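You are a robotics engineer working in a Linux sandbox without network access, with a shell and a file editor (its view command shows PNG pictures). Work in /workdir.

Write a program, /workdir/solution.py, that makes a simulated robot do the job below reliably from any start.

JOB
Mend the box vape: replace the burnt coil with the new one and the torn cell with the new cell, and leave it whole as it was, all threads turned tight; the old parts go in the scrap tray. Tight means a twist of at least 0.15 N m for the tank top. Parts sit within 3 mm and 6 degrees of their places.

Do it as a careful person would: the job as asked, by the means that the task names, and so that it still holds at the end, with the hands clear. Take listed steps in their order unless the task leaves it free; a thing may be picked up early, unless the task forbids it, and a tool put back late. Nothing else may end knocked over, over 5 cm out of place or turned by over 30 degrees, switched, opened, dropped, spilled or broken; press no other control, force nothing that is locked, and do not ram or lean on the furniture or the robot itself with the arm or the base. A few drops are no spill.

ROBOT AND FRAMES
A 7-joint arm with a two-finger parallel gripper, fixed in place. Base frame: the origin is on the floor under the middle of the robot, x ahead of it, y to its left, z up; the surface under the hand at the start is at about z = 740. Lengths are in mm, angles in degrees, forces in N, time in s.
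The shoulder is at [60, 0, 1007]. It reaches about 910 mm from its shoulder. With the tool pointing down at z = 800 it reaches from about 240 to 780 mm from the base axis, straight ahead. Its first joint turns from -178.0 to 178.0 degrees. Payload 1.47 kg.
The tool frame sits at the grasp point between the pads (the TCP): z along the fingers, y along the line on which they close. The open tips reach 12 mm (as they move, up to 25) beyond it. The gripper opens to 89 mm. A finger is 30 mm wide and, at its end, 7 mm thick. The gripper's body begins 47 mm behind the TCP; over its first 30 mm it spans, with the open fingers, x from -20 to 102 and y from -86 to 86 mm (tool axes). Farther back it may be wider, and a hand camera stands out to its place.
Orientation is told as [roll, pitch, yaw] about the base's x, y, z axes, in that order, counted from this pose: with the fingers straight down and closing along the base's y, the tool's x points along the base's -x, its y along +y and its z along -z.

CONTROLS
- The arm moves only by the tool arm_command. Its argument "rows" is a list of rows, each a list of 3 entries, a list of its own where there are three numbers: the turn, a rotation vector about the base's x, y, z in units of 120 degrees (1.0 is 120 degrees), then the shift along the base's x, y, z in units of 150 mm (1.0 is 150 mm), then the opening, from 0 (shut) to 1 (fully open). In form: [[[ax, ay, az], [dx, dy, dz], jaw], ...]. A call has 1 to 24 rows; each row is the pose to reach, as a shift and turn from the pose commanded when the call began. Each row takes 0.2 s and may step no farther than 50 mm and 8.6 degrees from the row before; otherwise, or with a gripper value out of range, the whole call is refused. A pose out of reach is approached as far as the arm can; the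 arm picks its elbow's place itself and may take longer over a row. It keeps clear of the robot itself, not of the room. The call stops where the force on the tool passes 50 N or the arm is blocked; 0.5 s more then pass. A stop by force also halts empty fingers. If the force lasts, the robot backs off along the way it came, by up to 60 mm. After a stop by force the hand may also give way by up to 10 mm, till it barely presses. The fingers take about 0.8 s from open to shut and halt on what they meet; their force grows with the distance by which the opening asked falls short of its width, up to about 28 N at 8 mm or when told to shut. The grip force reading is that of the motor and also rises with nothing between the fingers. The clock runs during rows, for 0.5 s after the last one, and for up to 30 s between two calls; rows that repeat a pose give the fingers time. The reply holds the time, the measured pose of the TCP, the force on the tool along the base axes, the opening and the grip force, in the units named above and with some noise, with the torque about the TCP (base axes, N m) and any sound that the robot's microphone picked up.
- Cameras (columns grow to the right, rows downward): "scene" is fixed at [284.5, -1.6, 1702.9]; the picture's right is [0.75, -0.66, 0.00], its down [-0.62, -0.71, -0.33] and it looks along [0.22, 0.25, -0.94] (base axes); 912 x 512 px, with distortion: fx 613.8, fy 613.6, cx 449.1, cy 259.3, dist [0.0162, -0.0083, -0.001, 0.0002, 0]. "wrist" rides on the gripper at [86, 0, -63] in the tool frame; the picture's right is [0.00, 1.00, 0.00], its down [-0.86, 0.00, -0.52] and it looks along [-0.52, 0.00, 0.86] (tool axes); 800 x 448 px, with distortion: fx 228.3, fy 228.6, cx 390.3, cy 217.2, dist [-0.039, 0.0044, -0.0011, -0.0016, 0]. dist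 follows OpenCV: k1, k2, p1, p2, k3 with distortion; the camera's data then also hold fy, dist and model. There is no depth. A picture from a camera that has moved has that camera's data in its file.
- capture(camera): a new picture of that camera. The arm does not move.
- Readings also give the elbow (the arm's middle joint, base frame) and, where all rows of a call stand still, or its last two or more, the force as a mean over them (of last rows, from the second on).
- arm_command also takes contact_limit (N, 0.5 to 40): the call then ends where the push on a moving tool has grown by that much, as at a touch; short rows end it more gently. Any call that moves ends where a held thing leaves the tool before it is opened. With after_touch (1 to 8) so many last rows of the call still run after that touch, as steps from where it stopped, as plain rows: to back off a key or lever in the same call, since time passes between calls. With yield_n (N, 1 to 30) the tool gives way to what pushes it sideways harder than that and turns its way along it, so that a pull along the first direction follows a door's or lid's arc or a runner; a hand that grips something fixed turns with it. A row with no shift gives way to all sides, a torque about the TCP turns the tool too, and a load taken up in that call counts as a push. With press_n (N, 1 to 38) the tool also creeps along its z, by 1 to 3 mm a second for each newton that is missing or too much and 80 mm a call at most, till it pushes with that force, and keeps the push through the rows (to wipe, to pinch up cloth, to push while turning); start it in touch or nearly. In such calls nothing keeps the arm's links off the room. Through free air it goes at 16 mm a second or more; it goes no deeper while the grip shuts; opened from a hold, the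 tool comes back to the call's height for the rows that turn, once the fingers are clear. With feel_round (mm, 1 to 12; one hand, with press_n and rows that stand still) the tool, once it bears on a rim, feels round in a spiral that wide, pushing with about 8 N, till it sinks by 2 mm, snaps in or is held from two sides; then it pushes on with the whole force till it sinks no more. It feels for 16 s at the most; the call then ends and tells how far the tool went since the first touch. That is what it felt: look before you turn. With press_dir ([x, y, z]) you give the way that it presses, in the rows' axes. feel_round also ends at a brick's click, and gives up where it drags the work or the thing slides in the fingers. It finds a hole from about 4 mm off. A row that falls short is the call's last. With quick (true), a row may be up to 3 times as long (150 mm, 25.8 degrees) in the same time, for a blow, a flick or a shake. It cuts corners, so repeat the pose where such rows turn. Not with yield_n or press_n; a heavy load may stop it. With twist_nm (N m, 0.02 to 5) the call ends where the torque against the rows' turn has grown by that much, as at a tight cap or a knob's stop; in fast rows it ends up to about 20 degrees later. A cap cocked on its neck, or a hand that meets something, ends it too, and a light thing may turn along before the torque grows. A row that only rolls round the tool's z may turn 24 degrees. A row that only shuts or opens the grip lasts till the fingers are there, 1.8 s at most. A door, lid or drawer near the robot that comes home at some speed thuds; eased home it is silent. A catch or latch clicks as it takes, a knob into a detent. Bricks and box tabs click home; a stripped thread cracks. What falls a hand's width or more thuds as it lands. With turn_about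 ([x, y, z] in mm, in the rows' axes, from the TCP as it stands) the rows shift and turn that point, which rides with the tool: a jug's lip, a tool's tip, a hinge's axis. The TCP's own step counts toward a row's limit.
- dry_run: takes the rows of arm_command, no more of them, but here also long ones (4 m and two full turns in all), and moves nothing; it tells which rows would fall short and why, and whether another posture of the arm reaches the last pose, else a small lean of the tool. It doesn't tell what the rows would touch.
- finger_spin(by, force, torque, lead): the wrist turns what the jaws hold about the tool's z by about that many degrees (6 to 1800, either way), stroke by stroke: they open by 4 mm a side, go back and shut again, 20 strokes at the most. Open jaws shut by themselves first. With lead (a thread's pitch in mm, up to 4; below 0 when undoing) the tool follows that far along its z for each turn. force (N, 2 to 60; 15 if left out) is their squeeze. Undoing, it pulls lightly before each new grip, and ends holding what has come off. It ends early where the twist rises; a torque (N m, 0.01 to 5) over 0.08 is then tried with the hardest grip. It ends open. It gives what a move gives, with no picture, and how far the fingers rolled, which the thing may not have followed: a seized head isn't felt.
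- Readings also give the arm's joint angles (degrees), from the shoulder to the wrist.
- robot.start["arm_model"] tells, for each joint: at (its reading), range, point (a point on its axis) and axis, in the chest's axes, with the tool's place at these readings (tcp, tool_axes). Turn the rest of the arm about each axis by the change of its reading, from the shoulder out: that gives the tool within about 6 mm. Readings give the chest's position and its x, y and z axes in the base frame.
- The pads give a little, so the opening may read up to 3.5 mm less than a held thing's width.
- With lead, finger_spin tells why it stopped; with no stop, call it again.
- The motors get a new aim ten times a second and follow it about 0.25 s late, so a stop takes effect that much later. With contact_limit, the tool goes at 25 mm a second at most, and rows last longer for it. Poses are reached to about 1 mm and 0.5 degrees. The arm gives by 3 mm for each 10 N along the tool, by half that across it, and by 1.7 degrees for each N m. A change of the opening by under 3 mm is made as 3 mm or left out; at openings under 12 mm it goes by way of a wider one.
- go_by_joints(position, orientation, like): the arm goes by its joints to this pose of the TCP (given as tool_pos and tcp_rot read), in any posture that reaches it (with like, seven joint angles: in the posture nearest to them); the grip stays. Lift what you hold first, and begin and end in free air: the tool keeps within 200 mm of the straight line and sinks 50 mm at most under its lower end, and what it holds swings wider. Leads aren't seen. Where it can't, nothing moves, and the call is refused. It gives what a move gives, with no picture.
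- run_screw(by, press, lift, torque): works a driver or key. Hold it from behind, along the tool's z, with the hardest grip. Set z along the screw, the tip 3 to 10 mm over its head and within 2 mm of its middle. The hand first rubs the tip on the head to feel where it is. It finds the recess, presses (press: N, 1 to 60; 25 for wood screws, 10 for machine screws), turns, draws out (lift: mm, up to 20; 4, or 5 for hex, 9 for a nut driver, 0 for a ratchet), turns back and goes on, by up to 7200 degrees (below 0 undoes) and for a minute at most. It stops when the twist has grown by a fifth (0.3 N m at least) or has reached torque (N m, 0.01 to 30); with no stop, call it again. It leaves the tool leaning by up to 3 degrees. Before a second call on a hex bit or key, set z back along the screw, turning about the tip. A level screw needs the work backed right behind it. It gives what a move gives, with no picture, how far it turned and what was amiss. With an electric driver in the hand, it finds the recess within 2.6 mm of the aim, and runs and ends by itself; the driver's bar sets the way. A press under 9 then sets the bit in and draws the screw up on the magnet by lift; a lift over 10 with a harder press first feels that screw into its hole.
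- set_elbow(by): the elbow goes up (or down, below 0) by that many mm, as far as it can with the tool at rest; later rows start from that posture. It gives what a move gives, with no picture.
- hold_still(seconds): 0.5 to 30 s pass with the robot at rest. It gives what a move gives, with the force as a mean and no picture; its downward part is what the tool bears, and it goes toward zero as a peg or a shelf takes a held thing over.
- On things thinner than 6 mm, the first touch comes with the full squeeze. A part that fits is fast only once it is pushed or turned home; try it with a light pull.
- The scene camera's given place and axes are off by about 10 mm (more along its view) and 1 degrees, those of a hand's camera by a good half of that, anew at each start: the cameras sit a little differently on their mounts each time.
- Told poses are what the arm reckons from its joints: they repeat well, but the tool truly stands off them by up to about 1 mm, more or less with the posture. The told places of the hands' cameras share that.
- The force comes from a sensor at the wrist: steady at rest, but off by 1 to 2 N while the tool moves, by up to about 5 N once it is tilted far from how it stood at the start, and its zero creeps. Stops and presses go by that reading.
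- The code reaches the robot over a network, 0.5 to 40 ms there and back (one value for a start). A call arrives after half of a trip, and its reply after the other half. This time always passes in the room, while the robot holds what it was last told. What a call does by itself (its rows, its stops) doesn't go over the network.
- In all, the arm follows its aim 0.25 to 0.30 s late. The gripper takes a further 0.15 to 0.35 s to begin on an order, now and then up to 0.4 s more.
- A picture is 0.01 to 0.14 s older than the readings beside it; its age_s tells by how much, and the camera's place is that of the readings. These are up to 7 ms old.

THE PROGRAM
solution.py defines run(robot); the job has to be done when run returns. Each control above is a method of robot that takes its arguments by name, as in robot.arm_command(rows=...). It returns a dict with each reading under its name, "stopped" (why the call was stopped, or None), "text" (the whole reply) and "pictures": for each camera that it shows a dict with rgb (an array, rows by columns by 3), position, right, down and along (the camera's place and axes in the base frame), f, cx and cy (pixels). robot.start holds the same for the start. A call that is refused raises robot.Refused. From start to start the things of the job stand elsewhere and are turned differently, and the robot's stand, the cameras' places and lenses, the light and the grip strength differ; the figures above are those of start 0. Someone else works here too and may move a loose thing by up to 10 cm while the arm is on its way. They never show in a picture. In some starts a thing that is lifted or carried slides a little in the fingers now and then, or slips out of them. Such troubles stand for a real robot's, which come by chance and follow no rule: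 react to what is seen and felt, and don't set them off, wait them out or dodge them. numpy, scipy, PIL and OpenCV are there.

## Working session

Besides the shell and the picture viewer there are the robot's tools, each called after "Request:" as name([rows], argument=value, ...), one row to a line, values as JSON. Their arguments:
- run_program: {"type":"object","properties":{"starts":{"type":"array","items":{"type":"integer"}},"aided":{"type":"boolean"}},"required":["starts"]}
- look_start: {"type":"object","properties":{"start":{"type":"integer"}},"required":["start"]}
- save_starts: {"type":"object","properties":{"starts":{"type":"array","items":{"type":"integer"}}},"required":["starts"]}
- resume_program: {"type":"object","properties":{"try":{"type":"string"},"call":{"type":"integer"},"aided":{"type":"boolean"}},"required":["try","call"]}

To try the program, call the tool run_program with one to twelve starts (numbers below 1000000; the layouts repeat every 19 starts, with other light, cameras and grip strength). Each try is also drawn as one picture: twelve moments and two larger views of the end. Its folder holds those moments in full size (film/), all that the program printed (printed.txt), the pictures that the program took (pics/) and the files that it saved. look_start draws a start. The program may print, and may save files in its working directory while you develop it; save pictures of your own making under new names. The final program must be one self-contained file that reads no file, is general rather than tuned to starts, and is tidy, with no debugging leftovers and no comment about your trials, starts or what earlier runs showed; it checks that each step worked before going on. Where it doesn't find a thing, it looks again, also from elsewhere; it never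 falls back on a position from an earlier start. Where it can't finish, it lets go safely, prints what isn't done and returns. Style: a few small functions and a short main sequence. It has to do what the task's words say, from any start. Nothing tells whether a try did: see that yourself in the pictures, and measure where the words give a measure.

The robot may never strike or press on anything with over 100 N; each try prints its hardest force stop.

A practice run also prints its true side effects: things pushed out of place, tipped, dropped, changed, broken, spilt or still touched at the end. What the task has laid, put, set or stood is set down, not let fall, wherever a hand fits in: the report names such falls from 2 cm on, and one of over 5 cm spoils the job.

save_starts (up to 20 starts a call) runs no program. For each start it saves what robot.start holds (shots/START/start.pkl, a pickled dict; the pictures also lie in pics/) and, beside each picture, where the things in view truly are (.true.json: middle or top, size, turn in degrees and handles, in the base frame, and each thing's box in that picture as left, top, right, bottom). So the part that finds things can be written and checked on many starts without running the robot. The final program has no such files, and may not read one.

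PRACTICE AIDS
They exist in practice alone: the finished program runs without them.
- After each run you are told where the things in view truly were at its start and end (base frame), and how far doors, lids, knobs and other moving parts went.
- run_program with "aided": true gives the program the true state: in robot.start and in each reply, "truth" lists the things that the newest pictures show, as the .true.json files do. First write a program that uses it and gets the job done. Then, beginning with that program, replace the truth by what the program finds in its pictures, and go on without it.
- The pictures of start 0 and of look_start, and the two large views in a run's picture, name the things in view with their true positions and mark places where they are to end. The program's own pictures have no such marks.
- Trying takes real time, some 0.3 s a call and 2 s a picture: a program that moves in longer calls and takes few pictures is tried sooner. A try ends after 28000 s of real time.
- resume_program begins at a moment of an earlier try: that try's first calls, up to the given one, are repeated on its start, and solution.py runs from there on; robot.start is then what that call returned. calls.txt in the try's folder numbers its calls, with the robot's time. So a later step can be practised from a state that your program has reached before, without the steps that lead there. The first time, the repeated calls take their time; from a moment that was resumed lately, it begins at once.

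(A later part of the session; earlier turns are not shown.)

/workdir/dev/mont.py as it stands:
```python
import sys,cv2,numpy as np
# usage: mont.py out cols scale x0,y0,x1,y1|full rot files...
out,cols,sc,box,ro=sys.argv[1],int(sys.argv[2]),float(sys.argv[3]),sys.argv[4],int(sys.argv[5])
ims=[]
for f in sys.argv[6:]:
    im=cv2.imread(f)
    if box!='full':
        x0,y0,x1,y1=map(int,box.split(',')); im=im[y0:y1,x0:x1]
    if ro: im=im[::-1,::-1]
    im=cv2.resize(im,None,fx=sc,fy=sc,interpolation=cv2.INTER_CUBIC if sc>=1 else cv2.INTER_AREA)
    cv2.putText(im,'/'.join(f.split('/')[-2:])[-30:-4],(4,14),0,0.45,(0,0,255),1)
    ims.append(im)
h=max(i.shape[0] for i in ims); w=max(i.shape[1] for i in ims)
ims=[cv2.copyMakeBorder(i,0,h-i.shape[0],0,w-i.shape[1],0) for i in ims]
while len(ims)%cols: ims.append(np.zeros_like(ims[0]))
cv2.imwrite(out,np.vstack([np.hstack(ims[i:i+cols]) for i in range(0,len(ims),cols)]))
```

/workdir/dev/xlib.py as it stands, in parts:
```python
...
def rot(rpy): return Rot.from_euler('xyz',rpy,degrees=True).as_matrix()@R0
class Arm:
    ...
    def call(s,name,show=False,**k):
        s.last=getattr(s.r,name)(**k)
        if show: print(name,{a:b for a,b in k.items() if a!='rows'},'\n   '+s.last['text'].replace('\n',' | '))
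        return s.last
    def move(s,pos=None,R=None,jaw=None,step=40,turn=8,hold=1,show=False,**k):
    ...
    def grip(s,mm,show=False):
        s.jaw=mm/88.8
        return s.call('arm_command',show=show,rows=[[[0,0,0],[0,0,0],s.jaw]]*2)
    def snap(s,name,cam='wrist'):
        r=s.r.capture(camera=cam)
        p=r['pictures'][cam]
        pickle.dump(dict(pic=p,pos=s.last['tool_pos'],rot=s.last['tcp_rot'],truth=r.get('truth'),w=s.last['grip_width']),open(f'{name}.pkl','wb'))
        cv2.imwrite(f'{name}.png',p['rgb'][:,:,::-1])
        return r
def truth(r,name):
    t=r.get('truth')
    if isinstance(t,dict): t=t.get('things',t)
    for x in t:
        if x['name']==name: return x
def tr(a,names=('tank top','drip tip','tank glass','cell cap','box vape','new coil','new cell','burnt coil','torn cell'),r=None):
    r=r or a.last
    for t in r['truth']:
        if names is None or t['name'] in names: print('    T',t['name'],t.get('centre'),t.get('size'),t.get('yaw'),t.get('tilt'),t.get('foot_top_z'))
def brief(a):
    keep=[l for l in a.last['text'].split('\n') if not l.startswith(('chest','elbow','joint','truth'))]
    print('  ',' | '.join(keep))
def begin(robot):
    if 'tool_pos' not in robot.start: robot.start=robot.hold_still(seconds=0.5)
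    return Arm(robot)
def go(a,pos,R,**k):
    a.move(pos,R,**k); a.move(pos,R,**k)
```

Request:
resume_program(try="runs/006_start0", call=50, aided=true)

```text
start 0: the program ran to its end; ended at 258 s after 42 calls; force stops 0; side effects: vp coil old is still touched; picture: runs/007_start0/film.png
truly, at the start (base frame, mm): new coil middle [487.0, 297.0, 752.0], turned 45.0 degrees; tank glass middle [570.0, 193.0, 845.0], turned -90.0 degrees; new cell middle [602.0, 354.0, 772.0], turned 128.0 degrees; tank top middle [570.0, 193.0, 853.0], turned -90.0 degrees; drip tip middle [570.0, 193.0, 878.0], turned -90.0 degrees; cell cap middle [570.0, 157.0, 831.0], turned -90.0 degrees; scrap top [560.0, -15.0, 744.0], turned -90.0 degrees; box vape middle [570.0, 175.0, 790.0], turned -90.0 degrees; spares holder middle [540.0, 345.0, 753.0], turned -90.0 degrees
truly, at the end (base frame, mm): new coil middle [487.0, 297.0, 752.0], turned 45.0 degrees; tank glass middle [450.0, 120.0, 755.0], turned -87.0 degrees; new cell middle [602.0, 354.0, 772.0], turned 128.0 degrees; tank top middle [450.0, 189.0, 760.0], turned 110.0 degrees; drip tip middle [450.0, 189.0, 785.0], turned 110.0 degrees; cell cap middle [570.0, 157.0, 831.0], turned -90.0 degrees; burnt coil middle [570.0, 193.0, 840.0], turned -85.0 degrees; scrap top [560.0, -15.0, 744.0], turned -90.0 degrees; box vape middle [570.0, 175.0, 790.0], turned -90.0 degrees; spares holder middle [540.0, 345.0, 753.0], turned -90.0 degrees; vape leaflet middle [805.0, 236.0, 873.0], turned -92.0 degrees; scrap tray middle [560.0, -15.0, 750.0], turned -90.0 degrees; thumb nut middle [550.0, -190.0, 747.0], turned -90.0 degrees; thumb nut middle [610.0, -190.0, 747.0], turned -90.0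 degrees; thumb nut middle [490.0, -190.0, 747.0], turned -90.0 degrees; thumb nut middle [670.0, -190.0, 747.0], turned -90.0 degrees
2.0]
    T box vape [570.0, 174.0, 790.0] [72.0, 30.0, 85.0] -90.0 0 [748.0, 833.0]
    T new coil [487.0, 297.0, 752.0] [13.0, 13.0, 24.0] 45.0 0 [740.0, 764.0]
    T tank glass [570.0, 193.0, 898.0] [30.0, 30.0, 30.0] -87.0 0 [883.0, 913.0]
    T new cell [602.0, 354.0, 772.0] [18.0, 18.0, 65.0] 128.0 0 [740.0, 805.0]
    T tank top [450.0, 189.0, 760.0] [30.0, 30.0, 40.0] 110.0 0 [740.0, 780.0]
    T drip tip [450.0, 189.0, 785.0] [16.0, 16.0, 19.0] 110.0 0 [775.0, 794.0]
    T cell cap [571.0, 156.0, 831.0] [28.0, 28.0, 21.0] -90.0 0 [820.0, 841.0]
    T burnt coil [570.0, 193.0, 837.0] [13.0, 13.0, 24.0] -85.0 0 [825.0, 849.0]
    T box vape [570.0, 174.0, 790.0] [72.0, 30.0, 85.0] -90.0 0 [748.0, 833.0]
STOP stopped in row 8: the force on the tool changed by as much as was asked; the commanded pose now lies on the row's line, as far along as the tool got
   time: 240.4 | tool_pos: [450.2, 120.2, 777.8] | tcp_rot: [-0.3, 0.0, -89.8] | ft_force: [-0.5, -0.4, 0.6] | moment: [0.05, -0.04, 0.0] | grip_width: 30.5 | grip_force: 28.2 | stopped in row 8: the force on the tool changed by as much as was asked; the commanded pose now lies on the row's line, as far along as the tool got
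    T tank glass [450.0, 120.0, 755.0] [30.0, 30.0, 30.0] -87.0 0 [740.0, 770.0]
   time: 255.5 | tool_pos: [569.7, 192.6, 862.4] | tcp_rot: [0.2, -0.3, -90.0] | ft_force: [0.1, -0.2, 0.4] | mean force: [0.07, -0.17, 0.38] | moment: [0.01, -0.07, 0.01] | grip_width: 12.7 | grip_force: 27.2
   time: 256.6 | tool_pos: [570.1, 192.7, 863.4] | tcp_rot: [-0.1, 0.1, -90.0] | ft_force: [0.0, -0.2, 0.6] | moment: [0.01, -0.09, 0.0] | grip_width: 12.7 | grip_force: 28.3
    T burnt coil [570.0, 193.0, 838.0] [13.0, 13.0, 24.0] -85.0 0 [826.0, 850.0]
    T box vape [570.0, 175.0, 790.0] [72.0, 30.0, 85.0] -90.0 0 [748.0, 833.0]
   time: 257.5 | tool_pos: [570.1, 192.4, 864.5] | tcp_rot: [-0.1, 0.1, -90.0] | ft_force: [-0.1, 0.1, 0.2] | moment: [-0.03, -0.06, 0.0] | grip_width: 12.7 | grip_force: 28.4
    T burnt coil [570.0, 193.0, 839.0] [13.0, 13.0, 24.0] -85.0 0 [827.0, 851.0]
    T box vape [570.0, 175.0, 790.0] [72.0, 30.0, 85.0] -90.0 0 [748.0, 833.0]
   time: 258.4 | tool_pos: [570.1, 192.6, 865.5] | tcp_rot: [-0.1, 0.1, -90.0] | ft_force: [-0.1, 0.2, 0.1] | moment: [-0.04, -0.04, -0.01] | grip_width: 12.7 | grip_force: 28.2
    T burnt coil [570.0, 193.0, 840.0] [13.0, 13.0, 24.0] -85.0 0 [828.0, 852.0]
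    T box vape [570.0, 175.0, 790.0] [72.0, 30.0, 85.0] -90.0 0 [748.0, 833.0]
```

```bash
cd /workdir; R=runs/007_start0; cat $R/printed.txt | cut -c1-250; cat $R/calls.txt | tail -8; python3 dev/mont.py pics/t2.png 3 2.5 280,100,500,360 1 $R/a?.png
```

```text
STOP stopped in row 7: the force on the tool changed by as much as was asked; the commanded pose now lies on the row's line, as far along as the tool got
   time: 218.5 | tool_pos: [450.8, 189.9, 795.7] | tcp_rot: [0.1, -0.1, -89.9] | ft_force: [-0.2, -0.2, 0.5] | moment: [0.02, -0.06, 0.0] | grip_width: 30.5 | grip_force: 28.5 | stopped in row 7: the force on the tool changed by as much as was asked;
    T tank top [450.0, 189.0, 760.0] [30.0, 30.0, 40.0] 110.0 0 [740.0, 780.0]
   time: 226.3 | tool_pos: [569.9, 192.6, 867.6] | tcp_rot: [0.0, 0.0, -90.2] | ft_force: [-0.3, -0.4, 0.7] | mean force: [-0.41, -0.35, 0.48] | moment: [0.04, -0.06, -0.01] | grip_width: 30.5 | grip_force: 27.6
   time: 227.3 | tool_pos: [569.8, 192.7, 868.8] | tcp_rot: [0.0, 0.0, -90.2] | ft_force: [-0.3, -0.5, 0.2] | moment: [0.07, -0.05, 0.0] | grip_width: 30.5 | grip_force: 27.9
    T tank glass [570.0, 193.0, 846.0] [30.0, 30.0, 30.0] -87.0 0 [831.0, 861.0]
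    T box vape [570.0, 174.0, 790.0] [72.0, 30.0, 85.0] -90.0 0 [748.0, 833.0]
   time: 228.3 | tool_pos: [569.7, 192.8, 871.1] | tcp_rot: [0.0, 0.0, -89.7] | ft_force: [0.1, -0.3, 0.0] | moment: [0.04, 0.01, 0.0] | grip_width: 30.5 | grip_force: 28.0
    T tank glass [570.0, 193.0, 848.0] [30.0, 30.0, 30.0] -87.0 0 [833.0, 863.0]
    T box vape [570.0, 174.0, 790.0] [72.0, 30.0, 85.0] -90.0 0 [748.0, 833.0]
   time: 229.2 | tool_pos: [569.8, 192.5, 871.8] | tcp_rot: [0.0, 0.0, -90.2] | ft_force: [0.0, -0.3, 0.1] | moment: [0.05, -0.02, 0.0] | grip_width: 30.5 | grip_force: 28.1
    T tank glass [570.0, 193.0, 849.0] [30.0, 30.0, 30.0] -87.0 0 [834.0, 864.0]
    T box vape [570.0, 174.0, 790.0] [72.0, 30.0, 85.0] -90.0 0 [748.0, 833.0]
   time: 230.2 | tool_pos: [570.5, 192.8, 873.5] | tcp_rot: [-0.1, -0.1, -89.8] | ft_force: [-0.8, -0.2, 0.3] | moment: [0.02, -0.14, -0.01] | grip_width: 30.5 | grip_force: 28.0
    T tank glass [570.0, 193.0, 851.0] [30.0, 30.0, 30.0] -87.0 0 [836.0, 866.0]
    T box vape [570.0, 174.0, 790.0] [72.0, 30.0, 85.0] -90.0 0 [748.0, 833.0]
   time: 231.1 | tool_pos: [570.1, 192.7, 874.9] | tcp_rot: [-0.1, -0.1, -89.8] | ft_force: [-0.4, -0.1, 0.0] | moment: [0.02, -0.07, 0.0] | grip_width: 30.5 | grip_force: 27.8
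    T tank glass [570.0, 193.0, 852.0] [30.0, 30.0, 30.0] -87.0 0 [837.0, 867.0]
    T box vape [570.0, 174.0, 790.0] [72.0, 30.0, 85.0] -90.0 0 [748.0, 833.0]
   time: 232.1 | tool_pos: [570.1, 192.8, 876.8] | tcp_rot: [0.0, -0.1, -90.3] | ft_force: [-0.4, -0.3, -0.2] | moment: [0.05, -0.07, 0.0] | grip_width: 30.5 | grip_force: 28.0
    T tank glass [570.0, 193.0, 854.0] [30.0, 30.0, 30.0] -87.0 0 [839.0, 869.0]
    T box vape [570.0, 174.0, 790.0] [72.0, 30.0, 85.0] -90.0 0 [748.0, 833.0]
   time: 233.1 | tool_pos: [570.0, 192.9, 878.2] | tcp_rot: [0.3, 0.3, -90.3] | ft_force: [-0.6, -0.4, 0.3] | moment: [0.05, -0.1, 0.0] | grip_width: 30.5 | grip_force: 27.9
    T tank glass [570.0, 193.0, 855.0] [30.0, 30.0, 30.0] -87.0 0 [840.0, 870.0]
    T box vape [570.0, 174.0, 790.0] [72.0, 30.0, 85.0] -90.0 0 [748.0, 833.0]
   time: 234.0 | tool_pos: [569.9, 192.4, 879.2] | tcp_rot: [-0.1, -0.1, -89.8] | ft_force: [-0.1, -0.3, -0.1] | moment: [0.04, -0.04, 0.0] | grip_width: 30.5 | grip_force: 28.4
    T tank glass [570.0, 193.0, 857.0] [30.0, 30.0, 30.0] -87.0 0 [841.0, 872.0]
    T box vape [570.0, 174.0, 790.0] [72.0, 30.0, 85.0] -90.0 0 [748.0, 833.0]
    T new coil [487.0, 297.0, 752.0] [13.0, 13.0, 24.0] 45.0 0 [740.0, 764.0]
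    T tank glass [570.0, 193.0, 898.0] [30.0, 30.0, 30.0] -87.0 0 [883.0, 913.0]
    T new cell [602.0, 354.0, 772.0] [18.0, 18.0, 65.0] 128.0 0 [740.0, 805.0]
    T tank top [450.0, 189.0, 760.0] [30.0, 30.0, 40.0] 110.0 0 [740.0, 780.0]
    T drip tip [450.0, 189.0, 785.0] [16.0, 16.0, 19.0] 110.0 0 [775.0, 794.0]
    T cell cap [571.0, 156.0, 831.0] [28.0, 28.0, 21.0] -90.0 0 [820.0, 841.0]
    T burnt coil [570.0, 193.0, 837.0] [13.0, 13.0, 24.0] -85.0 0 [825.0, 849.0]
    T box vape [570.0, 174.0, 790.0] [72.0, 30.0, 85.0] -90.0 0 [748.0, 833.0]
STOP stopped in row 8: the force on the tool changed by as much as was asked; the commanded pose now lies on the row's line, as far along as the tool got
   time: 240.4 | tool_pos: [450.2, 120.2, 777.8] | tcp_rot: [-0.3, 0.0, -89.8] | ft_force: [-0.5, -0.4, 0.6] | moment: [0.05, -0.04, 0.0] | grip_width: 30.5 | grip_force: 28.2 | stopped in row 8: the force on the tool changed by as much as was asked;
    T tank glass [450.0, 120.0, 755.0] [30.0, 30.0, 30.0] -87.0 0 [740.0, 770.0]
   time: 255.5 | tool_pos: [569.7, 192.6, 862.4] | tcp_rot: [0.2, -0.3, -90.0] | ft_force: [0.1, -0.2, 0.4] | mean force: [0.07, -0.17, 0.38] | moment: [0.01, -0.07, 0.01] | grip_width: 12.7 | grip_force: 27.2
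   time: 256.6 | tool_pos: [570.1, 192.7, 863.4] | tcp_rot: [-0.1, 0.1, -90.0] | ft_force: [0.0, -0.2, 0.6] | moment: [0.01, -0.09, 0.0] | grip_width: 12.7 | grip_force: 28.3
    T burnt coil [570.0, 193.0, 838.0] [13.0, 13.0, 24.0] -85.0 0 [826.0, 850.0]
    T box vape [570.0, 175.0, 790.0] [72.0, 30.0, 85.0] -90.0 0 [748.0, 833.0]
   time: 257.5 | tool_pos: [570.1, 192.4, 864.5] | tcp_rot: [-0.1, 0.1, -90.0] | ft_force: [-0.1, 0.1, 0.2] | moment: [-0.03, -0.06, 0.0] | grip_width: 12.7 | grip_force: 28.4
    T burnt coil [570.0, 193.0, 839.0] [13.0, 13.0, 24.0] -85.0 0 [827.0, 851.0]
    T box vape [570.0, 175.0, 790.0] [72.0, 30.0, 85.0] -90.0 0 [748.0, 833.0]
   time: 258.4 | tool_pos: [570.1, 192.6, 865.5] | tcp_rot: [-0.1, 0.1, -90.0] | ft_force: [-0.1, 0.2, 0.1] | moment: [-0.04, -0.04, -0.01] | grip_width: 12.7 | grip_force: 28.2
    T burnt coil [570.0, 193.0, 840.0] [13.0, 13.0, 24.0] -85.0 0 [828.0, 852.0]
    T box vape [570.0, 175.0, 790.0] [72.0, 30.0, 85.0] -90.0 0 [748.0, 833.0]
85 252.1 s arm_command
86 253.0 s arm_command
87 254.0 s arm_command
88 255.5 s arm_command
89 255.6 s capture
90 256.6 s arm_command
91 257.5 s arm_command
92 258.4 s arm_command
```

View /workdir/pics/t2.png

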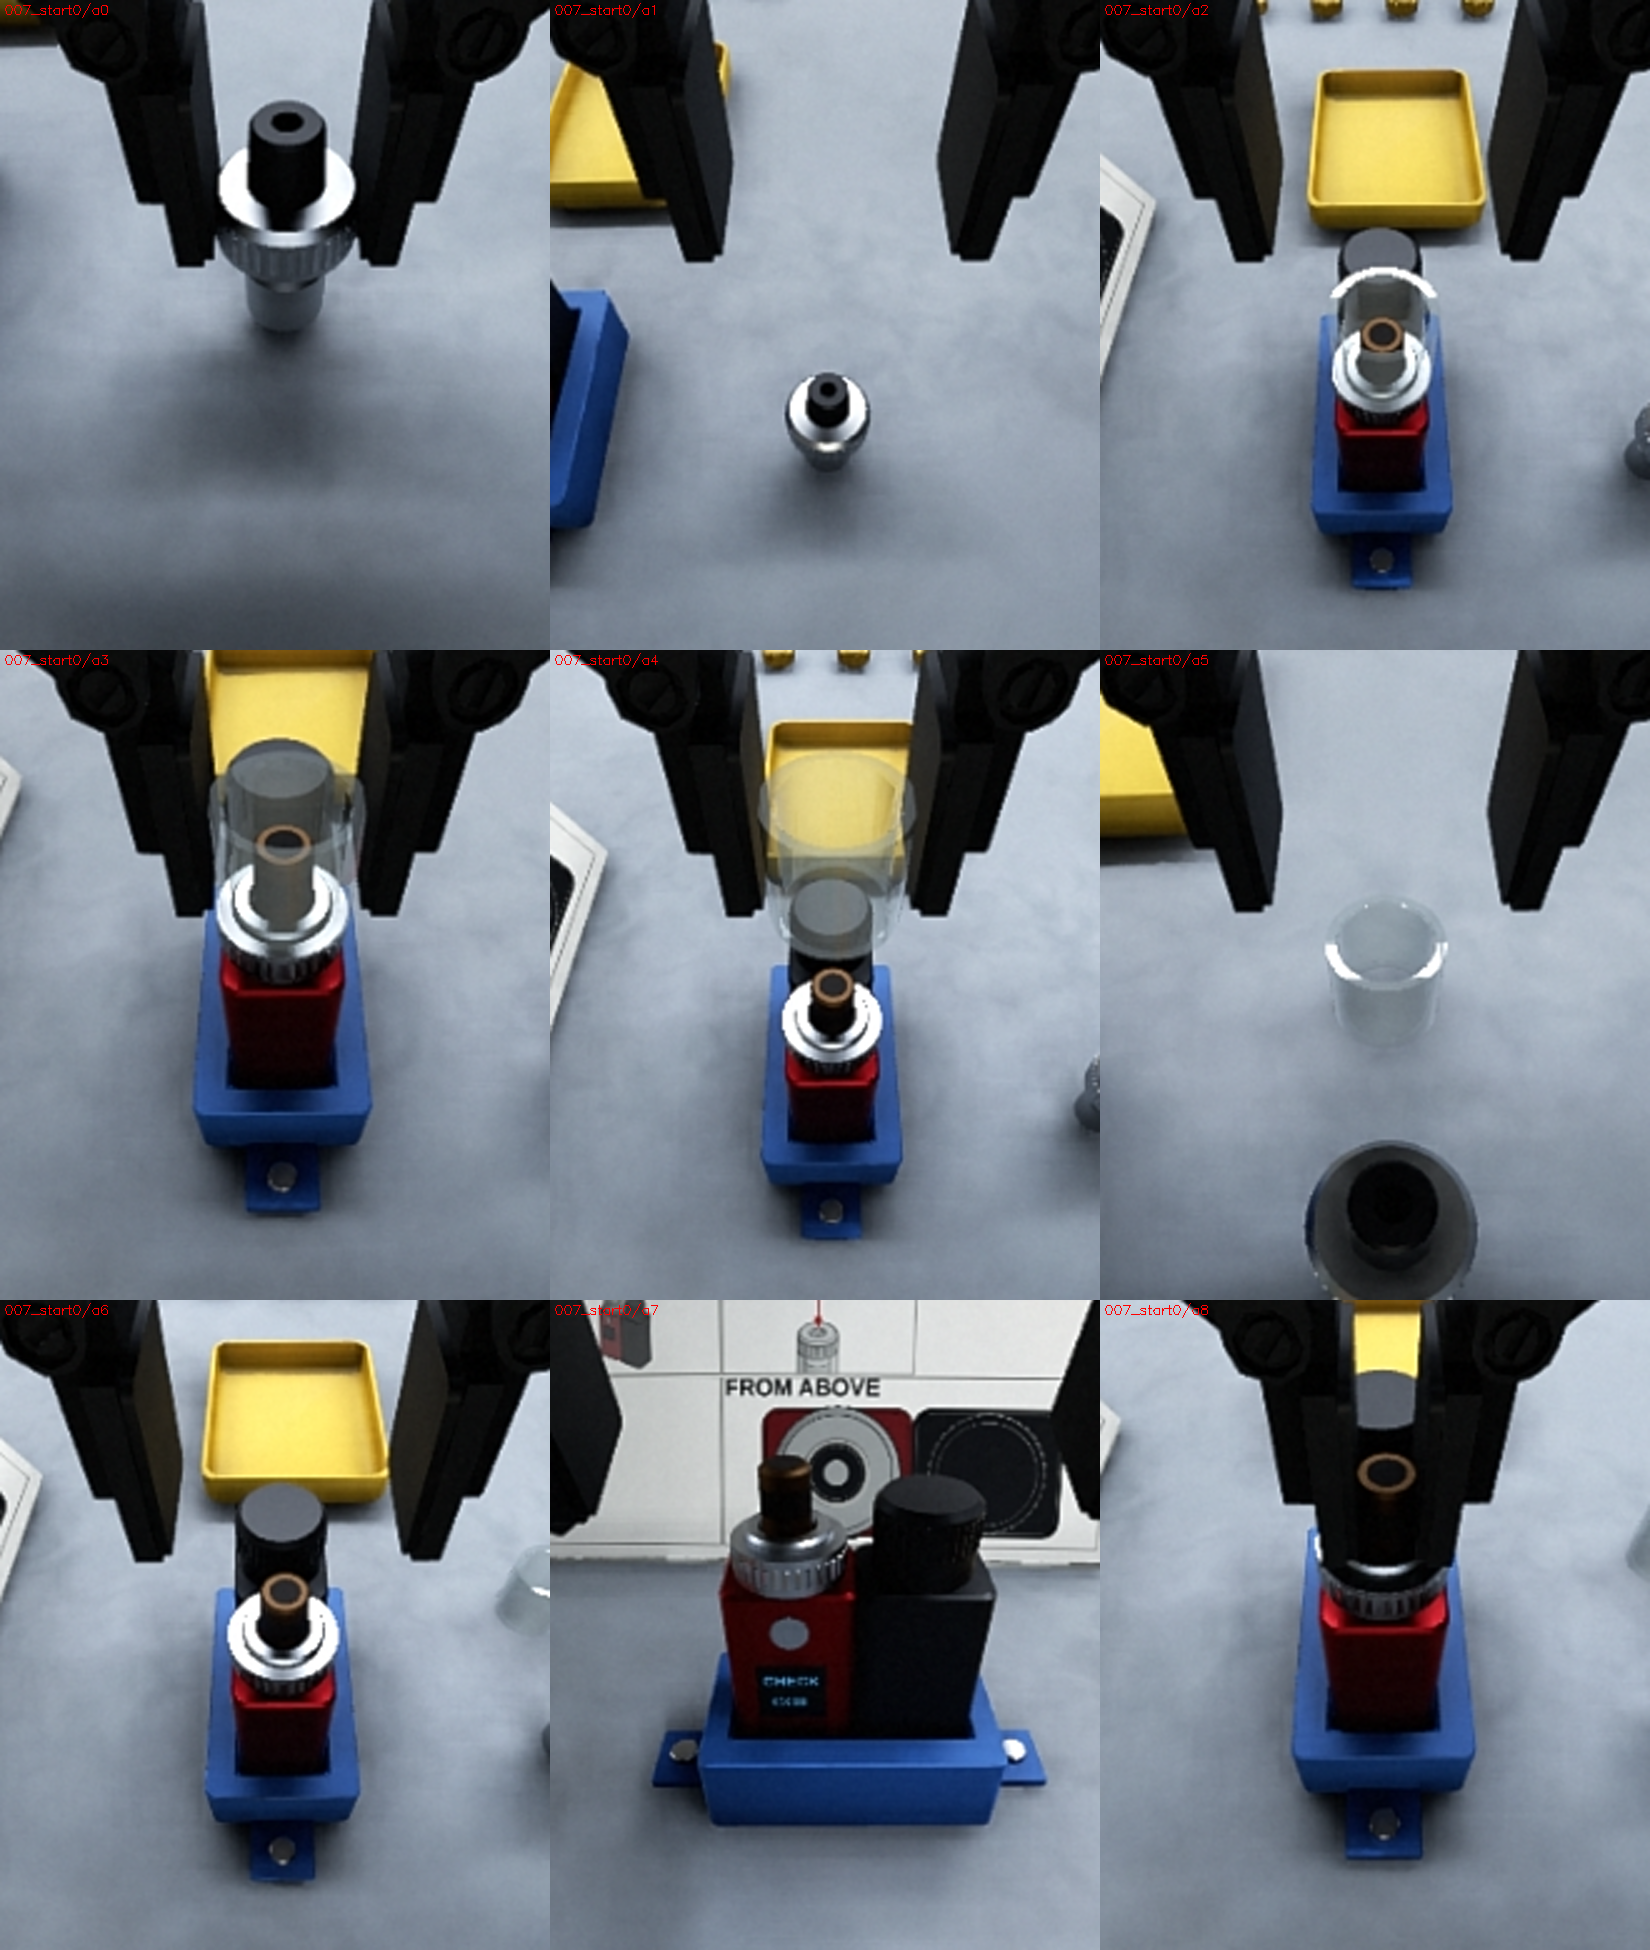

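```bash
cd /workdir/dev; cat >> xlib.py <<'E'
def roll(a,deg,step=24,**k):
    """turn about the base's z"""
    n=int(np.ceil(abs(deg)/step))
    rows=[[[0,0,deg*i/n/120],[0,0,0],a.jaw] for i in range(1,n+1)]
    return a.call('arm_command',rows=rows,**k)
E
cat > e5.py <<'E'
def run(robot):
    a=begin(robot); a.jaw=0
    Y=rot([0,0,-90])
    a.move([570,193,900],Y); a.snap('a0'); a.move([545,-15,900],Y); a.move([545,-15,790],Y)
    a.move([545,-15,770],Y,step=1.5,contact_limit=2,hold=0); brief(a)
    a.grip(25); a.move([545,-15,900],Y); r=a.snap('a1'); tr(a,('burnt coil',),r)
    a.move([570,157,900],Y,jaw=40/88.8); a.snap('a2')
    print(a.last['joint angles'])
    roll(a,165-a.last['joint angles'][6] and -(165-a.last['joint angles'][6])); brief(a); print(a.last['joint angles'])
    yaw=a.last['tcp_rot'][2]
    go(a,[570,157,859.5],rot([0,0,yaw]))
    for i in range(8):
        a.grip(0); brief(a)
        for k in range(3):
            roll(a,100); brief(a); tr(a,('cell cap','box vape'))
        print(a.last['joint angles'])
        p=a.pos
        a.move(p+[0,0,3],step=1); brief(a); tr(a,('cell cap','box vape'))
        if truth(a.last,'box vape')['centre'][2]<791 and truth(a.last,'cell cap')['centre'][2]>834: break
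        a.move(p,step=1)
        a.grip(38); roll(a,-300); go(a,[570,157,859.5+0.7*(i+1)],rot([0,0,yaw]))
    a.snap('a3')
    a.move(a.pos+[0,0,40],step=5); brief(a); r=a.snap('a4'); tr(a,r=r)
E
cat xlib.py e5.py > ../solution.py
```

```text
(no output)
```

Request:
resume_program(try="runs/007_start0", call=92, aided=true)

```text
start 0: the program ran to its end; ended at 409 s after 96 calls; force stops 0; side effects: none; picture: runs/008_start0/film.png
truly, at the start (base frame, mm): new coil middle [487.0, 297.0, 752.0], turned 45.0 degrees; tank glass middle [570.0, 193.0, 845.0], turned -90.0 degrees; new cell middle [602.0, 354.0, 772.0], turned 128.0 degrees; tank top middle [570.0, 193.0, 853.0], turned -90.0 degrees; drip tip middle [570.0, 193.0, 878.0], turned -90.0 degrees; cell cap middle [570.0, 157.0, 831.0], turned -90.0 degrees; scrap top [560.0, -15.0, 744.0], turned -90.0 degrees; box vape middle [570.0, 175.0, 790.0], turned -90.0 degrees; spares holder middle [540.0, 345.0, 753.0], turned -90.0 degrees
truly, at the end (base frame, mm): new coil middle [487.0, 297.0, 752.0], turned 45.0 degrees; tank glass middle [450.0, 121.0, 755.0], turned -87.0 degrees; new cell middle [602.0, 354.0, 772.0], turned 128.0 degrees; tank top middle [450.0, 189.0, 760.0], turned 115.0 degrees; drip tip middle [450.0, 189.0, 785.0], turned 115.0 degrees; cell cap middle [570.0, 156.0, 831.0], turned 135.0 degrees; burnt coil middle [545.0, -15.0, 756.0], turned -85.0 degrees; scrap top [560.0, -15.0, 744.0], turned -90.0 degrees; box vape middle [570.0, 174.0, 790.0], turned -90.0 degrees; scrap tray middle [560.0, -15.0, 750.0], turned -90.0 degrees; spares holder middle [540.0, 345.0, 753.0], turned -90.0 degrees; vape leaflet middle [805.0, 236.0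, 873.0], turned -92.0 degrees; thumb nut middle [550.0, -190.0, 747.0], turned -90.0 degrees; thumb nut middle [610.0, -190.0, 747.0], turned -90.0 degrees; thumb nut middle [490.0, -190.0, 747.0], turned -90.0 degrees; thumb nut middle [670.0, -190.0, 747.0], turned -90.0 degrees
.0, 833.0]
   time: 392.0 | tool_pos: [570.2, 157.3, 865.6] | tcp_rot: [0.2, 0.1, 45.8] | ft_force: [-1.4, 0.4, 2.8] | mean force: [-0.9, 0.51, 2.36] | moment: [0.01, -0.1, -0.01] | grip_width: 0.0 | grip_force: 21.8
   time: 392.9 | tool_pos: [570.6, 156.7, 865.7] | tcp_rot: [0.0, 0.1, 87.1] | ft_force: [0.2, -0.1, 2.5] | moment: [0.02, -0.11, -0.03] | grip_width: 0.0 | grip_force: 22.2 | stopped in row 3: the held thing left the tool; the commanded pose is now the measured one
    T cell cap [570.0, 156.0, 831.0] [28.0, 28.0, 21.0] 135.0 0 [820.0, 841.0]
    T box vape [570.0, 174.0, 791.0] [72.0, 30.0, 85.0] -90.0 0 [748.0, 833.0]
   time: 394.4 | tool_pos: [570.8, 156.7, 865.8] | tcp_rot: [0.1, 0.0, -172.6] | ft_force: [-0.3, 0.2, 0.5] | moment: [-0.02, -0.09, -0.02] | grip_width: 0.0 | grip_force: 21.8
    T cell cap [570.0, 156.0, 831.0] [28.0, 28.0, 21.0] 135.0 0 [820.0, 841.0]
    T box vape [570.0, 174.0, 790.0] [72.0, 30.0, 85.0] -90.0 0 [748.0, 833.0]
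   time: 396.0 | tool_pos: [570.8, 157.2, 865.9] | tcp_rot: [0.0, 0.0, -72.8] | ft_force: [-0.3, 0.0, 0.2] | moment: [-0.01, -0.05, -0.02] | grip_width: 0.0 | grip_force: 22.6
    T cell cap [570.0, 156.0, 831.0] [28.0, 28.0, 21.0] 135.0 0 [820.0, 841.0]
    T box vape [570.0, 174.0, 790.0] [72.0, 30.0, 85.0] -90.0 0 [748.0, 833.0]
[45.3, 21.5, -31.0, 110.0, 13.8, 52.2, -99.6]
   time: 397.3 | tool_pos: [570.7, 157.0, 868.2] | tcp_rot: [0.0, 0.0, -72.8] | ft_force: [-0.2, 0.0, 0.1] | moment: [0.0, -0.05, -0.01] | grip_width: 0.0 | grip_force: 22.4
    T cell cap [570.0, 156.0, 831.0] [28.0, 28.0, 21.0] 135.0 0 [820.0, 841.0]
    T box vape [570.0, 174.0, 790.0] [72.0, 30.0, 85.0] -90.0 0 [748.0, 833.0]
   time: 409.3 | tool_pos: [569.9, 156.0, 904.7] | tcp_rot: [-0.2, 0.2, 46.4] | ft_force: [-0.6, 0.0, 0.1] | moment: [-0.01, -0.09, -0.01] | grip_width: 38.1 | grip_force: 0.1
    T new coil [487.0, 297.0, 752.0] [13.0, 13.0, 24.0] 45.0 0 [740.0, 764.0]
    T tank glass [450.0, 121.0, 755.0] [30.0, 30.0, 30.0] -87.0 0 [740.0, 770.0]
    T new cell [602.0, 354.0, 772.0] [18.0, 18.0, 65.0] 128.0 0 [740.0, 805.0]
    T tank top [450.0, 189.0, 760.0] [30.0, 30.0, 40.0] 115.0 0 [740.0, 780.0]
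    T drip tip [450.0, 189.0, 785.0] [16.0, 16.0, 19.0] 115.0 0 [775.0, 794.0]
    T cell cap [570.0, 156.0, 831.0] [28.0, 28.0, 21.0] 135.0 0 [820.0, 841.0]
    T burnt coil [545.0, -15.0, 756.0] [13.0, 13.0, 24.0] -85.0 0 [744.0, 768.0]
    T box vape [570.0, 174.0, 790.0] [72.0, 30.0, 85.0] -90.0 0 [748.0, 833.0]
```

```bash
cd /workdir; R=runs/008_start0; cat $R/printed.txt | cut -c1-200 | head -90; cat $R/calls.txt | tail -3; python3 dev/mont.py pics/t2.png 3 2.5 280,100,500,360 1 $R/a?.png
```

```text
STOP stopped in row 9: the force on the tool changed by as much as was asked; the commanded pose now lies on the row's line, as far along as the tool got
   time: 265.6 | tool_pos: [545.1, -14.8, 780.7] | tcp_rot: [-0.2, 0.0, -89.9] | ft_force: [-0.1, -0.2, 1.0] | moment: [0.03, -0.01, 0.0] | grip_width: 12.7 | grip_force: 27.6 | stopped in row 9: the 
    T burnt coil [545.0, -15.0, 756.0] [13.0, 13.0, 24.0] -85.0 0 [744.0, 768.0]
[-27.3, 23.4, 50.0, 107.5, -20.9, 58.7, -58.5]
   time: 272.8 | tool_pos: [570.3, 157.0, 900.4] | tcp_rot: [0.1, -0.1, 46.1] | ft_force: [-0.4, -0.1, 0.2] | moment: [0.01, -0.07, 0.01] | grip_width: 39.7 | grip_force: 0.0
[2.4, 16.4, 16.1, 108.1, -5.3, 56.2, 154.7]
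   time: 276.4 | tool_pos: [570.3, 156.8, 859.5] | tcp_rot: [0.1, 0.0, 45.9] | ft_force: [-0.1, -0.5, 0.4] | mean force: [0.01, -0.5, 0.51] | moment: [0.06, -0.04, 0.0] | grip_width: 27.5 | grip_force
   time: 278.0 | tool_pos: [569.8, 157.7, 859.4] | tcp_rot: [0.0, 0.1, 146.2] | ft_force: [-1.7, 0.9, 0.9] | moment: [0.02, 0.01, -0.04] | grip_width: 27.3 | grip_force: 27.6
    T cell cap [571.0, 157.0, 831.0] [28.0, 28.0, 21.0] -72.0 0 [820.0, 841.0]
    T box vape [570.0, 175.0, 791.0] [72.0, 30.0, 85.0] -89.0 0 [748.0, 833.0]
   time: 279.5 | tool_pos: [570.1, 156.8, 859.6] | tcp_rot: [0.2, 0.1, -113.9] | ft_force: [0.4, -1.1, 0.3] | moment: [0.01, -0.05, -0.03] | grip_width: 27.5 | grip_force: 27.7
    T cell cap [570.0, 157.0, 831.0] [28.0, 28.0, 21.0] -54.0 0 [820.0, 841.0]
    T box vape [570.0, 175.0, 791.0] [72.0, 30.0, 85.0] -89.0 0 [748.0, 833.0]
   time: 281.1 | tool_pos: [570.2, 157.2, 859.5] | tcp_rot: [-0.2, -0.2, -13.9] | ft_force: [-0.5, -0.5, 0.4] | moment: [-0.04, -0.08, -0.04] | grip_width: 27.5 | grip_force: 27.5
    T cell cap [570.0, 157.0, 831.0] [28.0, 28.0, 21.0] -36.0 0 [820.0, 841.0]
    T box vape [570.0, 175.0, 790.0] [72.0, 30.0, 85.0] -89.0 0 [748.0, 833.0]
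[-38.8, 38.8, 66.1, 108.4, -41.3, 60.9, -121.5]
   time: 282.4 | tool_pos: [570.0, 157.1, 861.9] | tcp_rot: [-0.2, -0.1, -14.0] | ft_force: [-0.2, -0.2, -2.1] | moment: [0.0, -0.07, -0.02] | grip_width: 27.5 | grip_force: 27.5
    T cell cap [570.0, 157.0, 833.0] [28.0, 28.0, 21.0] -36.0 0 [823.0, 844.0]
    T box vape [570.0, 175.0, 793.0] [72.0, 30.0, 85.0] -89.0 0 [751.0, 836.0]
   time: 291.7 | tool_pos: [570.4, 156.8, 859.0] | tcp_rot: [0.1, 0.0, 45.8] | ft_force: [-0.2, 0.0, 0.7] | mean force: [-0.19, -0.03, 0.45] | moment: [-0.01, -0.06, 0.0] | grip_width: 27.3 | grip_for
   time: 293.3 | tool_pos: [570.2, 156.9, 859.2] | tcp_rot: [-0.1, 0.4, 145.9] | ft_force: [0.7, -0.4, 0.1] | moment: [-0.04, -0.06, -0.03] | grip_width: 27.3 | grip_force: 27.5
    T cell cap [570.0, 157.0, 831.0] [28.0, 28.0, 21.0] -19.0 0 [820.0, 841.0]
    T box vape [570.0, 175.0, 791.0] [72.0, 30.0, 85.0] -89.0 0 [748.0, 833.0]
   time: 294.8 | tool_pos: [570.3, 156.5, 859.3] | tcp_rot: [-0.1, 0.2, -114.1] | ft_force: [-0.1, 0.0, 0.3] | moment: [-0.05, 0.01, -0.03] | grip_width: 27.5 | grip_force: 27.9
    T cell cap [570.0, 157.0, 831.0] [28.0, 28.0, 21.0] -2.0 0 [820.0, 841.0]
    T box vape [570.0, 175.0, 791.0] [72.0, 30.0, 85.0] -89.0 0 [748.0, 833.0]
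   time: 296.4 | tool_pos: [570.3, 156.8, 859.3] | tcp_rot: [0.0, -0.1, -14.1] | ft_force: [0.7, 0.5, 0.4] | moment: [-0.04, -0.06, -0.05] | grip_width: 27.5 | grip_force: 28.1
    T cell cap [570.0, 157.0, 831.0] [28.0, 28.0, 21.0] 16.0 0 [820.0, 841.0]
    T box vape [570.0, 175.0, 791.0] [72.0, 30.0, 85.0] -89.0 0 [748.0, 833.0]
[-38.8, 38.5, 65.8, 108.5, -40.7, 60.6, -121.7]
   time: 297.7 | tool_pos: [570.0, 156.6, 862.2] | tcp_rot: [0.0, 0.0, -14.1] | ft_force: [0.0, 0.0, -1.9] | moment: [-0.03, -0.05, -0.02] | grip_width: 27.5 | grip_force: 28.3
    T cell cap [570.0, 157.0, 833.0] [28.0, 28.0, 21.0] 16.0 0 [823.0, 844.0]
    T box vape [570.0, 175.0, 793.0] [72.0, 30.0, 85.0] -89.0 0 [751.0, 836.0]
   time: 306.8 | tool_pos: [570.8, 156.9, 860.7] | tcp_rot: [-0.1, -0.3, 46.2] | ft_force: [0.0, 0.0, 0.6] | mean force: [-0.07, -0.13, 0.31] | moment: [0.01, -0.04, -0.02] | grip_width: 27.3 | grip_f
   time: 308.6 | tool_pos: [570.7, 156.7, 861.2] | tcp_rot: [0.1, -0.4, 146.3] | ft_force: [-0.4, -1.0, 2.5] | moment: [-0.05, -0.06, -0.03] | grip_width: 27.5 | grip_force: 27.6
    T cell cap [570.0, 157.0, 831.0] [28.0, 28.0, 21.0] 36.0 0 [820.0, 841.0]
    T box vape [570.0, 175.0, 790.0] [72.0, 30.0, 85.0] -89.0 0 [748.0, 833.0]
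   time: 310.1 | tool_pos: [570.8, 157.7, 861.4] | tcp_rot: [0.2, -0.1, -113.6] | ft_force: [0.7, -0.1, 2.1] | moment: [0.03, -0.15, -0.06] | grip_width: 27.3 | grip_force: 28.0
    T cell cap [570.0, 157.0, 831.0] [28.0, 28.0, 21.0] 55.0 0 [820.0, 841.0]
    T box vape [570.0, 175.0, 790.0] [72.0, 30.0, 85.0] -89.0 0 [748.0, 833.0]
   time: 311.7 | tool_pos: [569.9, 156.9, 861.8] | tcp_rot: [0.0, -0.3, -13.8] | ft_force: [-1.3, -1.2, 3.8] | moment: [-0.05, 0.01, -0.12] | grip_width: 27.5 | grip_force: 27.9
    T cell cap [570.0, 157.0, 831.0] [28.0, 28.0, 21.0] 75.0 0 [820.0, 841.0]
    T box vape [570.0, 175.0, 791.0] [72.0, 30.0, 85.0] -89.0 0 [748.0, 833.0]
[-38.8, 37.9, 65.7, 108.7, -40.3, 60.4, -122.2]
   time: 313.1 | tool_pos: [570.1, 157.6, 862.7] | tcp_rot: [-0.1, -0.2, -13.6] | ft_force: [-0.8, -0.2, -1.9] | moment: [-0.04, -0.05, -0.02] | grip_width: 27.5 | grip_force: 27.8
    T cell cap [571.0, 157.0, 832.0] [28.0, 28.0, 21.0] 75.0 0 [821.0, 842.0]
    T box vape [570.0, 175.0, 791.0] [72.0, 30.0, 85.0] -89.0 0 [749.0, 834.0]
   time: 323.5 | tool_pos: [570.3, 158.0, 861.7] | tcp_rot: [-0.2, -0.1, 45.8] | ft_force: [-0.1, 0.2, 0.4] | mean force: [-0.03, -0.04, 0.45] | moment: [-0.04, -0.05, -0.01] | grip_width: 27.3 | grip
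   time: 325.1 | tool_pos: [570.6, 157.3, 861.8] | tcp_rot: [0.0, 0.0, 145.8] | ft_force: [-0.2, -0.7, -0.2] | moment: [0.01, -0.04, -0.04] | grip_width: 27.3 | grip_force: 27.8
    T cell cap [570.0, 157.0, 831.0] [28.0, 28.0, 21.0] 94.0 0 [820.0, 841.0]
    T box vape [570.0, 175.0, 790.0] [72.0, 30.0, 85.0] -89.0 0 [748.0, 833.0]
   time: 326.6 | tool_pos: [570.3, 157.1, 861.8] | tcp_rot: [0.2, -0.1, -114.3] | ft_force: [1.0, -0.8, 0.4] | moment: [-0.12, -0.29, -0.09] | grip_width: 27.5 | grip_force: 27.9
    T cell cap [570.0, 157.0, 831.0] [28.0, 28.0, 21.0] 113.0 0 [820.0, 841.0]
    T box vape [570.0, 175.0, 791.0] [72.0, 30.0, 85.0] -89.0 0 [748.0, 833.0]
   time: 328.2 | tool_pos: [569.4, 157.7, 862.0] | tcp_rot: [0.0, -0.1, -14.3] | ft_force: [-2.2, -0.6, 2.0] | moment: [-0.02, 0.15, -0.07] | grip_width: 26.7 | grip_force: 27.7
    T cell cap [571.0, 157.0, 831.0] [28.0, 28.0, 21.0] 132.0 0 [820.0, 841.0]
    T box vape [570.0, 175.0, 791.0] [72.0, 30.0, 85.0] -89.0 1 [748.0, 833.0]
[-39.1, 38.5, 66.4, 108.5, -40.8, 61.0, -121.4]
   time: 329.5 | tool_pos: [569.6, 157.4, 863.4] | tcp_rot: [-0.1, -0.1, -14.2] | ft_force: [-0.4, 0.1, -2.1] | moment: [-0.07, -0.01, -0.02] | grip_width: 26.7 | grip_force: 27.8
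    T cell cap [571.0, 157.0, 832.0] [28.0, 28.0, 21.0] 132.0 1 [821.0, 843.0]
    T box vape [570.0, 175.0, 792.0] [72.0, 30.0, 85.0] -89.0 1 [749.0, 835.0]
   time: 338.8 | tool_pos: [570.6, 159.3, 865.6] | tcp_rot: [-0.5, -0.5, 46.1] | ft_force: [0.6, 2.0, 4.1] | mean force: [0.14, 0.85, 3.01] | moment: [0.01, -0.1, 0.0] | grip_width: 0.0 | grip_force: 
   time: 340.3 | tool_pos: [570.6, 158.4, 865.7] | tcp_rot: [-0.1, 0.3, 91.9] | ft_force: [-0.4, 0.0, 0.8] | moment: [0.02, -0.04, -0.02] | grip_width: 0.0 | grip_force: 22.3 | stopped in row 3: the h
    T cell cap [570.0, 156.0, 831.0] [28.0, 28.0, 21.0] 133.0 0 [820.0, 841.0]
    T box vape [570.0, 174.0, 790.0] [72.0, 30.0, 85.0] -90.0 0 [748.0, 833.0]
   time: 341.9 | tool_pos: [570.6, 158.4, 866.0] | tcp_rot: [-0.2, 0.2, -168.2] | ft_force: [-0.6, -0.4, 0.1] | moment: [0.06, -0.08, -0.01] | grip_width: 0.0 | grip_force: 22.2
    T cell cap [570.0, 156.0, 831.0] [28.0, 28.0, 21.0] 133.0 0 [820.0, 841.0]
    T box vape [570.0, 174.0, 790.0] [72.0, 30.0, 85.0] -90.0 0 [748.0, 833.0]
   time: 343.5 | tool_pos: [570.5, 158.4, 865.7] | tcp_rot: [-0.3, 0.2, -68.0] | ft_force: [-0.2, 0.2, 0.8] | moment: [0.01, 0.0, -0.01] | grip_width: 0.0 | grip_force: 22.3
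    T cell cap [570.0, 156.0, 831.0] [28.0, 28.0, 21.0] 133.0 0 [820.0, 841.0]
    T box vape [570.0, 174.0, 790.0] [72.0, 30.0, 85.0] -90.0 0 [748.0, 833.0]
[-31.1, 30.2, 55.0, 108.7, -29.3, 56.8, -75.0]
   time: 344.9 | tool_pos: [570.6, 158.2, 868.6] | tcp_rot: [-0.3, 0.2, -68.2] | ft_force: [-0.2, -0.1, 0.4] | moment: [0.02, -0.04, -0.01] | grip_width: 0.0 | grip_force: 22.1
    T cell cap [570.0, 156.0, 831.0] [28.0, 28.0, 21.0] 133.0 0 [820.0, 841.0]
    T box vape [570.0, 174.0, 790.0] [72.0, 30.0, 85.0] -90.0 0 [748.0, 833.0]
   time: 358.1 | tool_pos: [571.1, 158.2, 865.5] | tcp_rot: [-0.3, -0.4, 46.1] | ft_force: [0.6, 1.6, 3.8] | mean force: [-0.04, 0.9, 2.89] | moment: [0.01, -0.05, -0.01] | grip_width: 0.0 | grip_forc
   time: 359.5 | tool_pos: [570.5, 157.5, 865.7] | tcp_rot: [-0.2, 0.0, 86.8] | ft_force: [0.5, 0.0, 1.6] | moment: [0.04, 0.0, 0.0] | grip_width: 0.0 | grip_force: 22.2 | stopped in row 3: the held t
    T cell cap [570.0, 156.0, 831.0] [28.0, 28.0, 21.0] 134.0 0 [820.0, 841.0]
    T box vape [570.0, 174.0, 790.0] [72.0, 30.0, 85.0] -90.0 0 [748.0, 833.0]
   time: 361.0 | tool_pos: [570.7, 157.8, 865.8] | tcp_rot: [-0.2, -0.3, -173.2] | ft_force: [-0.4, -0.3, 0.7] | moment: [0.01, -0.1, -0.01] | grip_width: 0.0 | grip_force: 22.7
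    T cell cap [570.0, 156.0, 831.0] [28.0, 28.0, 21.0] 134.0 0 [820.0, 841.0]
    T box vape [570.0, 174.0, 790.0] [72.0, 30.0, 85.0] -90.0 0 [748.0, 833.0]
   time: 362.6 | tool_pos: [571.0, 157.4, 865.8] | tcp_rot: [-0.1, 0.0, -73.3] | ft_force: [0.0, 0.1, 1.6] | moment: [0.05, -0.09, 0.0] | grip_width: 0.0 | grip_force: 21.6
    T cell cap [570.0, 156.0, 831.0] [28.0, 28.0, 21.0] 134.0 0 [820.0, 841.0]
    T box vape [570.0, 174.0, 791.0] [72.0, 30.0, 85.0] -90.0 0 [748.0, 833.0]
[37.7, 20.2, -22.5, 110.0, 9.7, 51.7, -96.3]
   time: 363.9 | tool_pos: [570.9, 157.0, 868.7] | tcp_rot: [-0.1, 0.0, -73.5] | ft_force: [-0.3, 0.2, 0.1] | moment: [-0.03, -0.05, -0.01] | grip_width: 0.0 | grip_force: 22.4
    T cell cap [570.0, 156.0, 831.0] [28.0, 28.0, 21.0] 134.0 0 [820.0, 841.0]
    T box vape [570.0, 174.0, 790.0] [72.0, 30.0, 85.0] -90.0 0 [748.0, 833.0]
186 406.9 s capture
187 409.3 s arm_command
188 409.3 s capture
```

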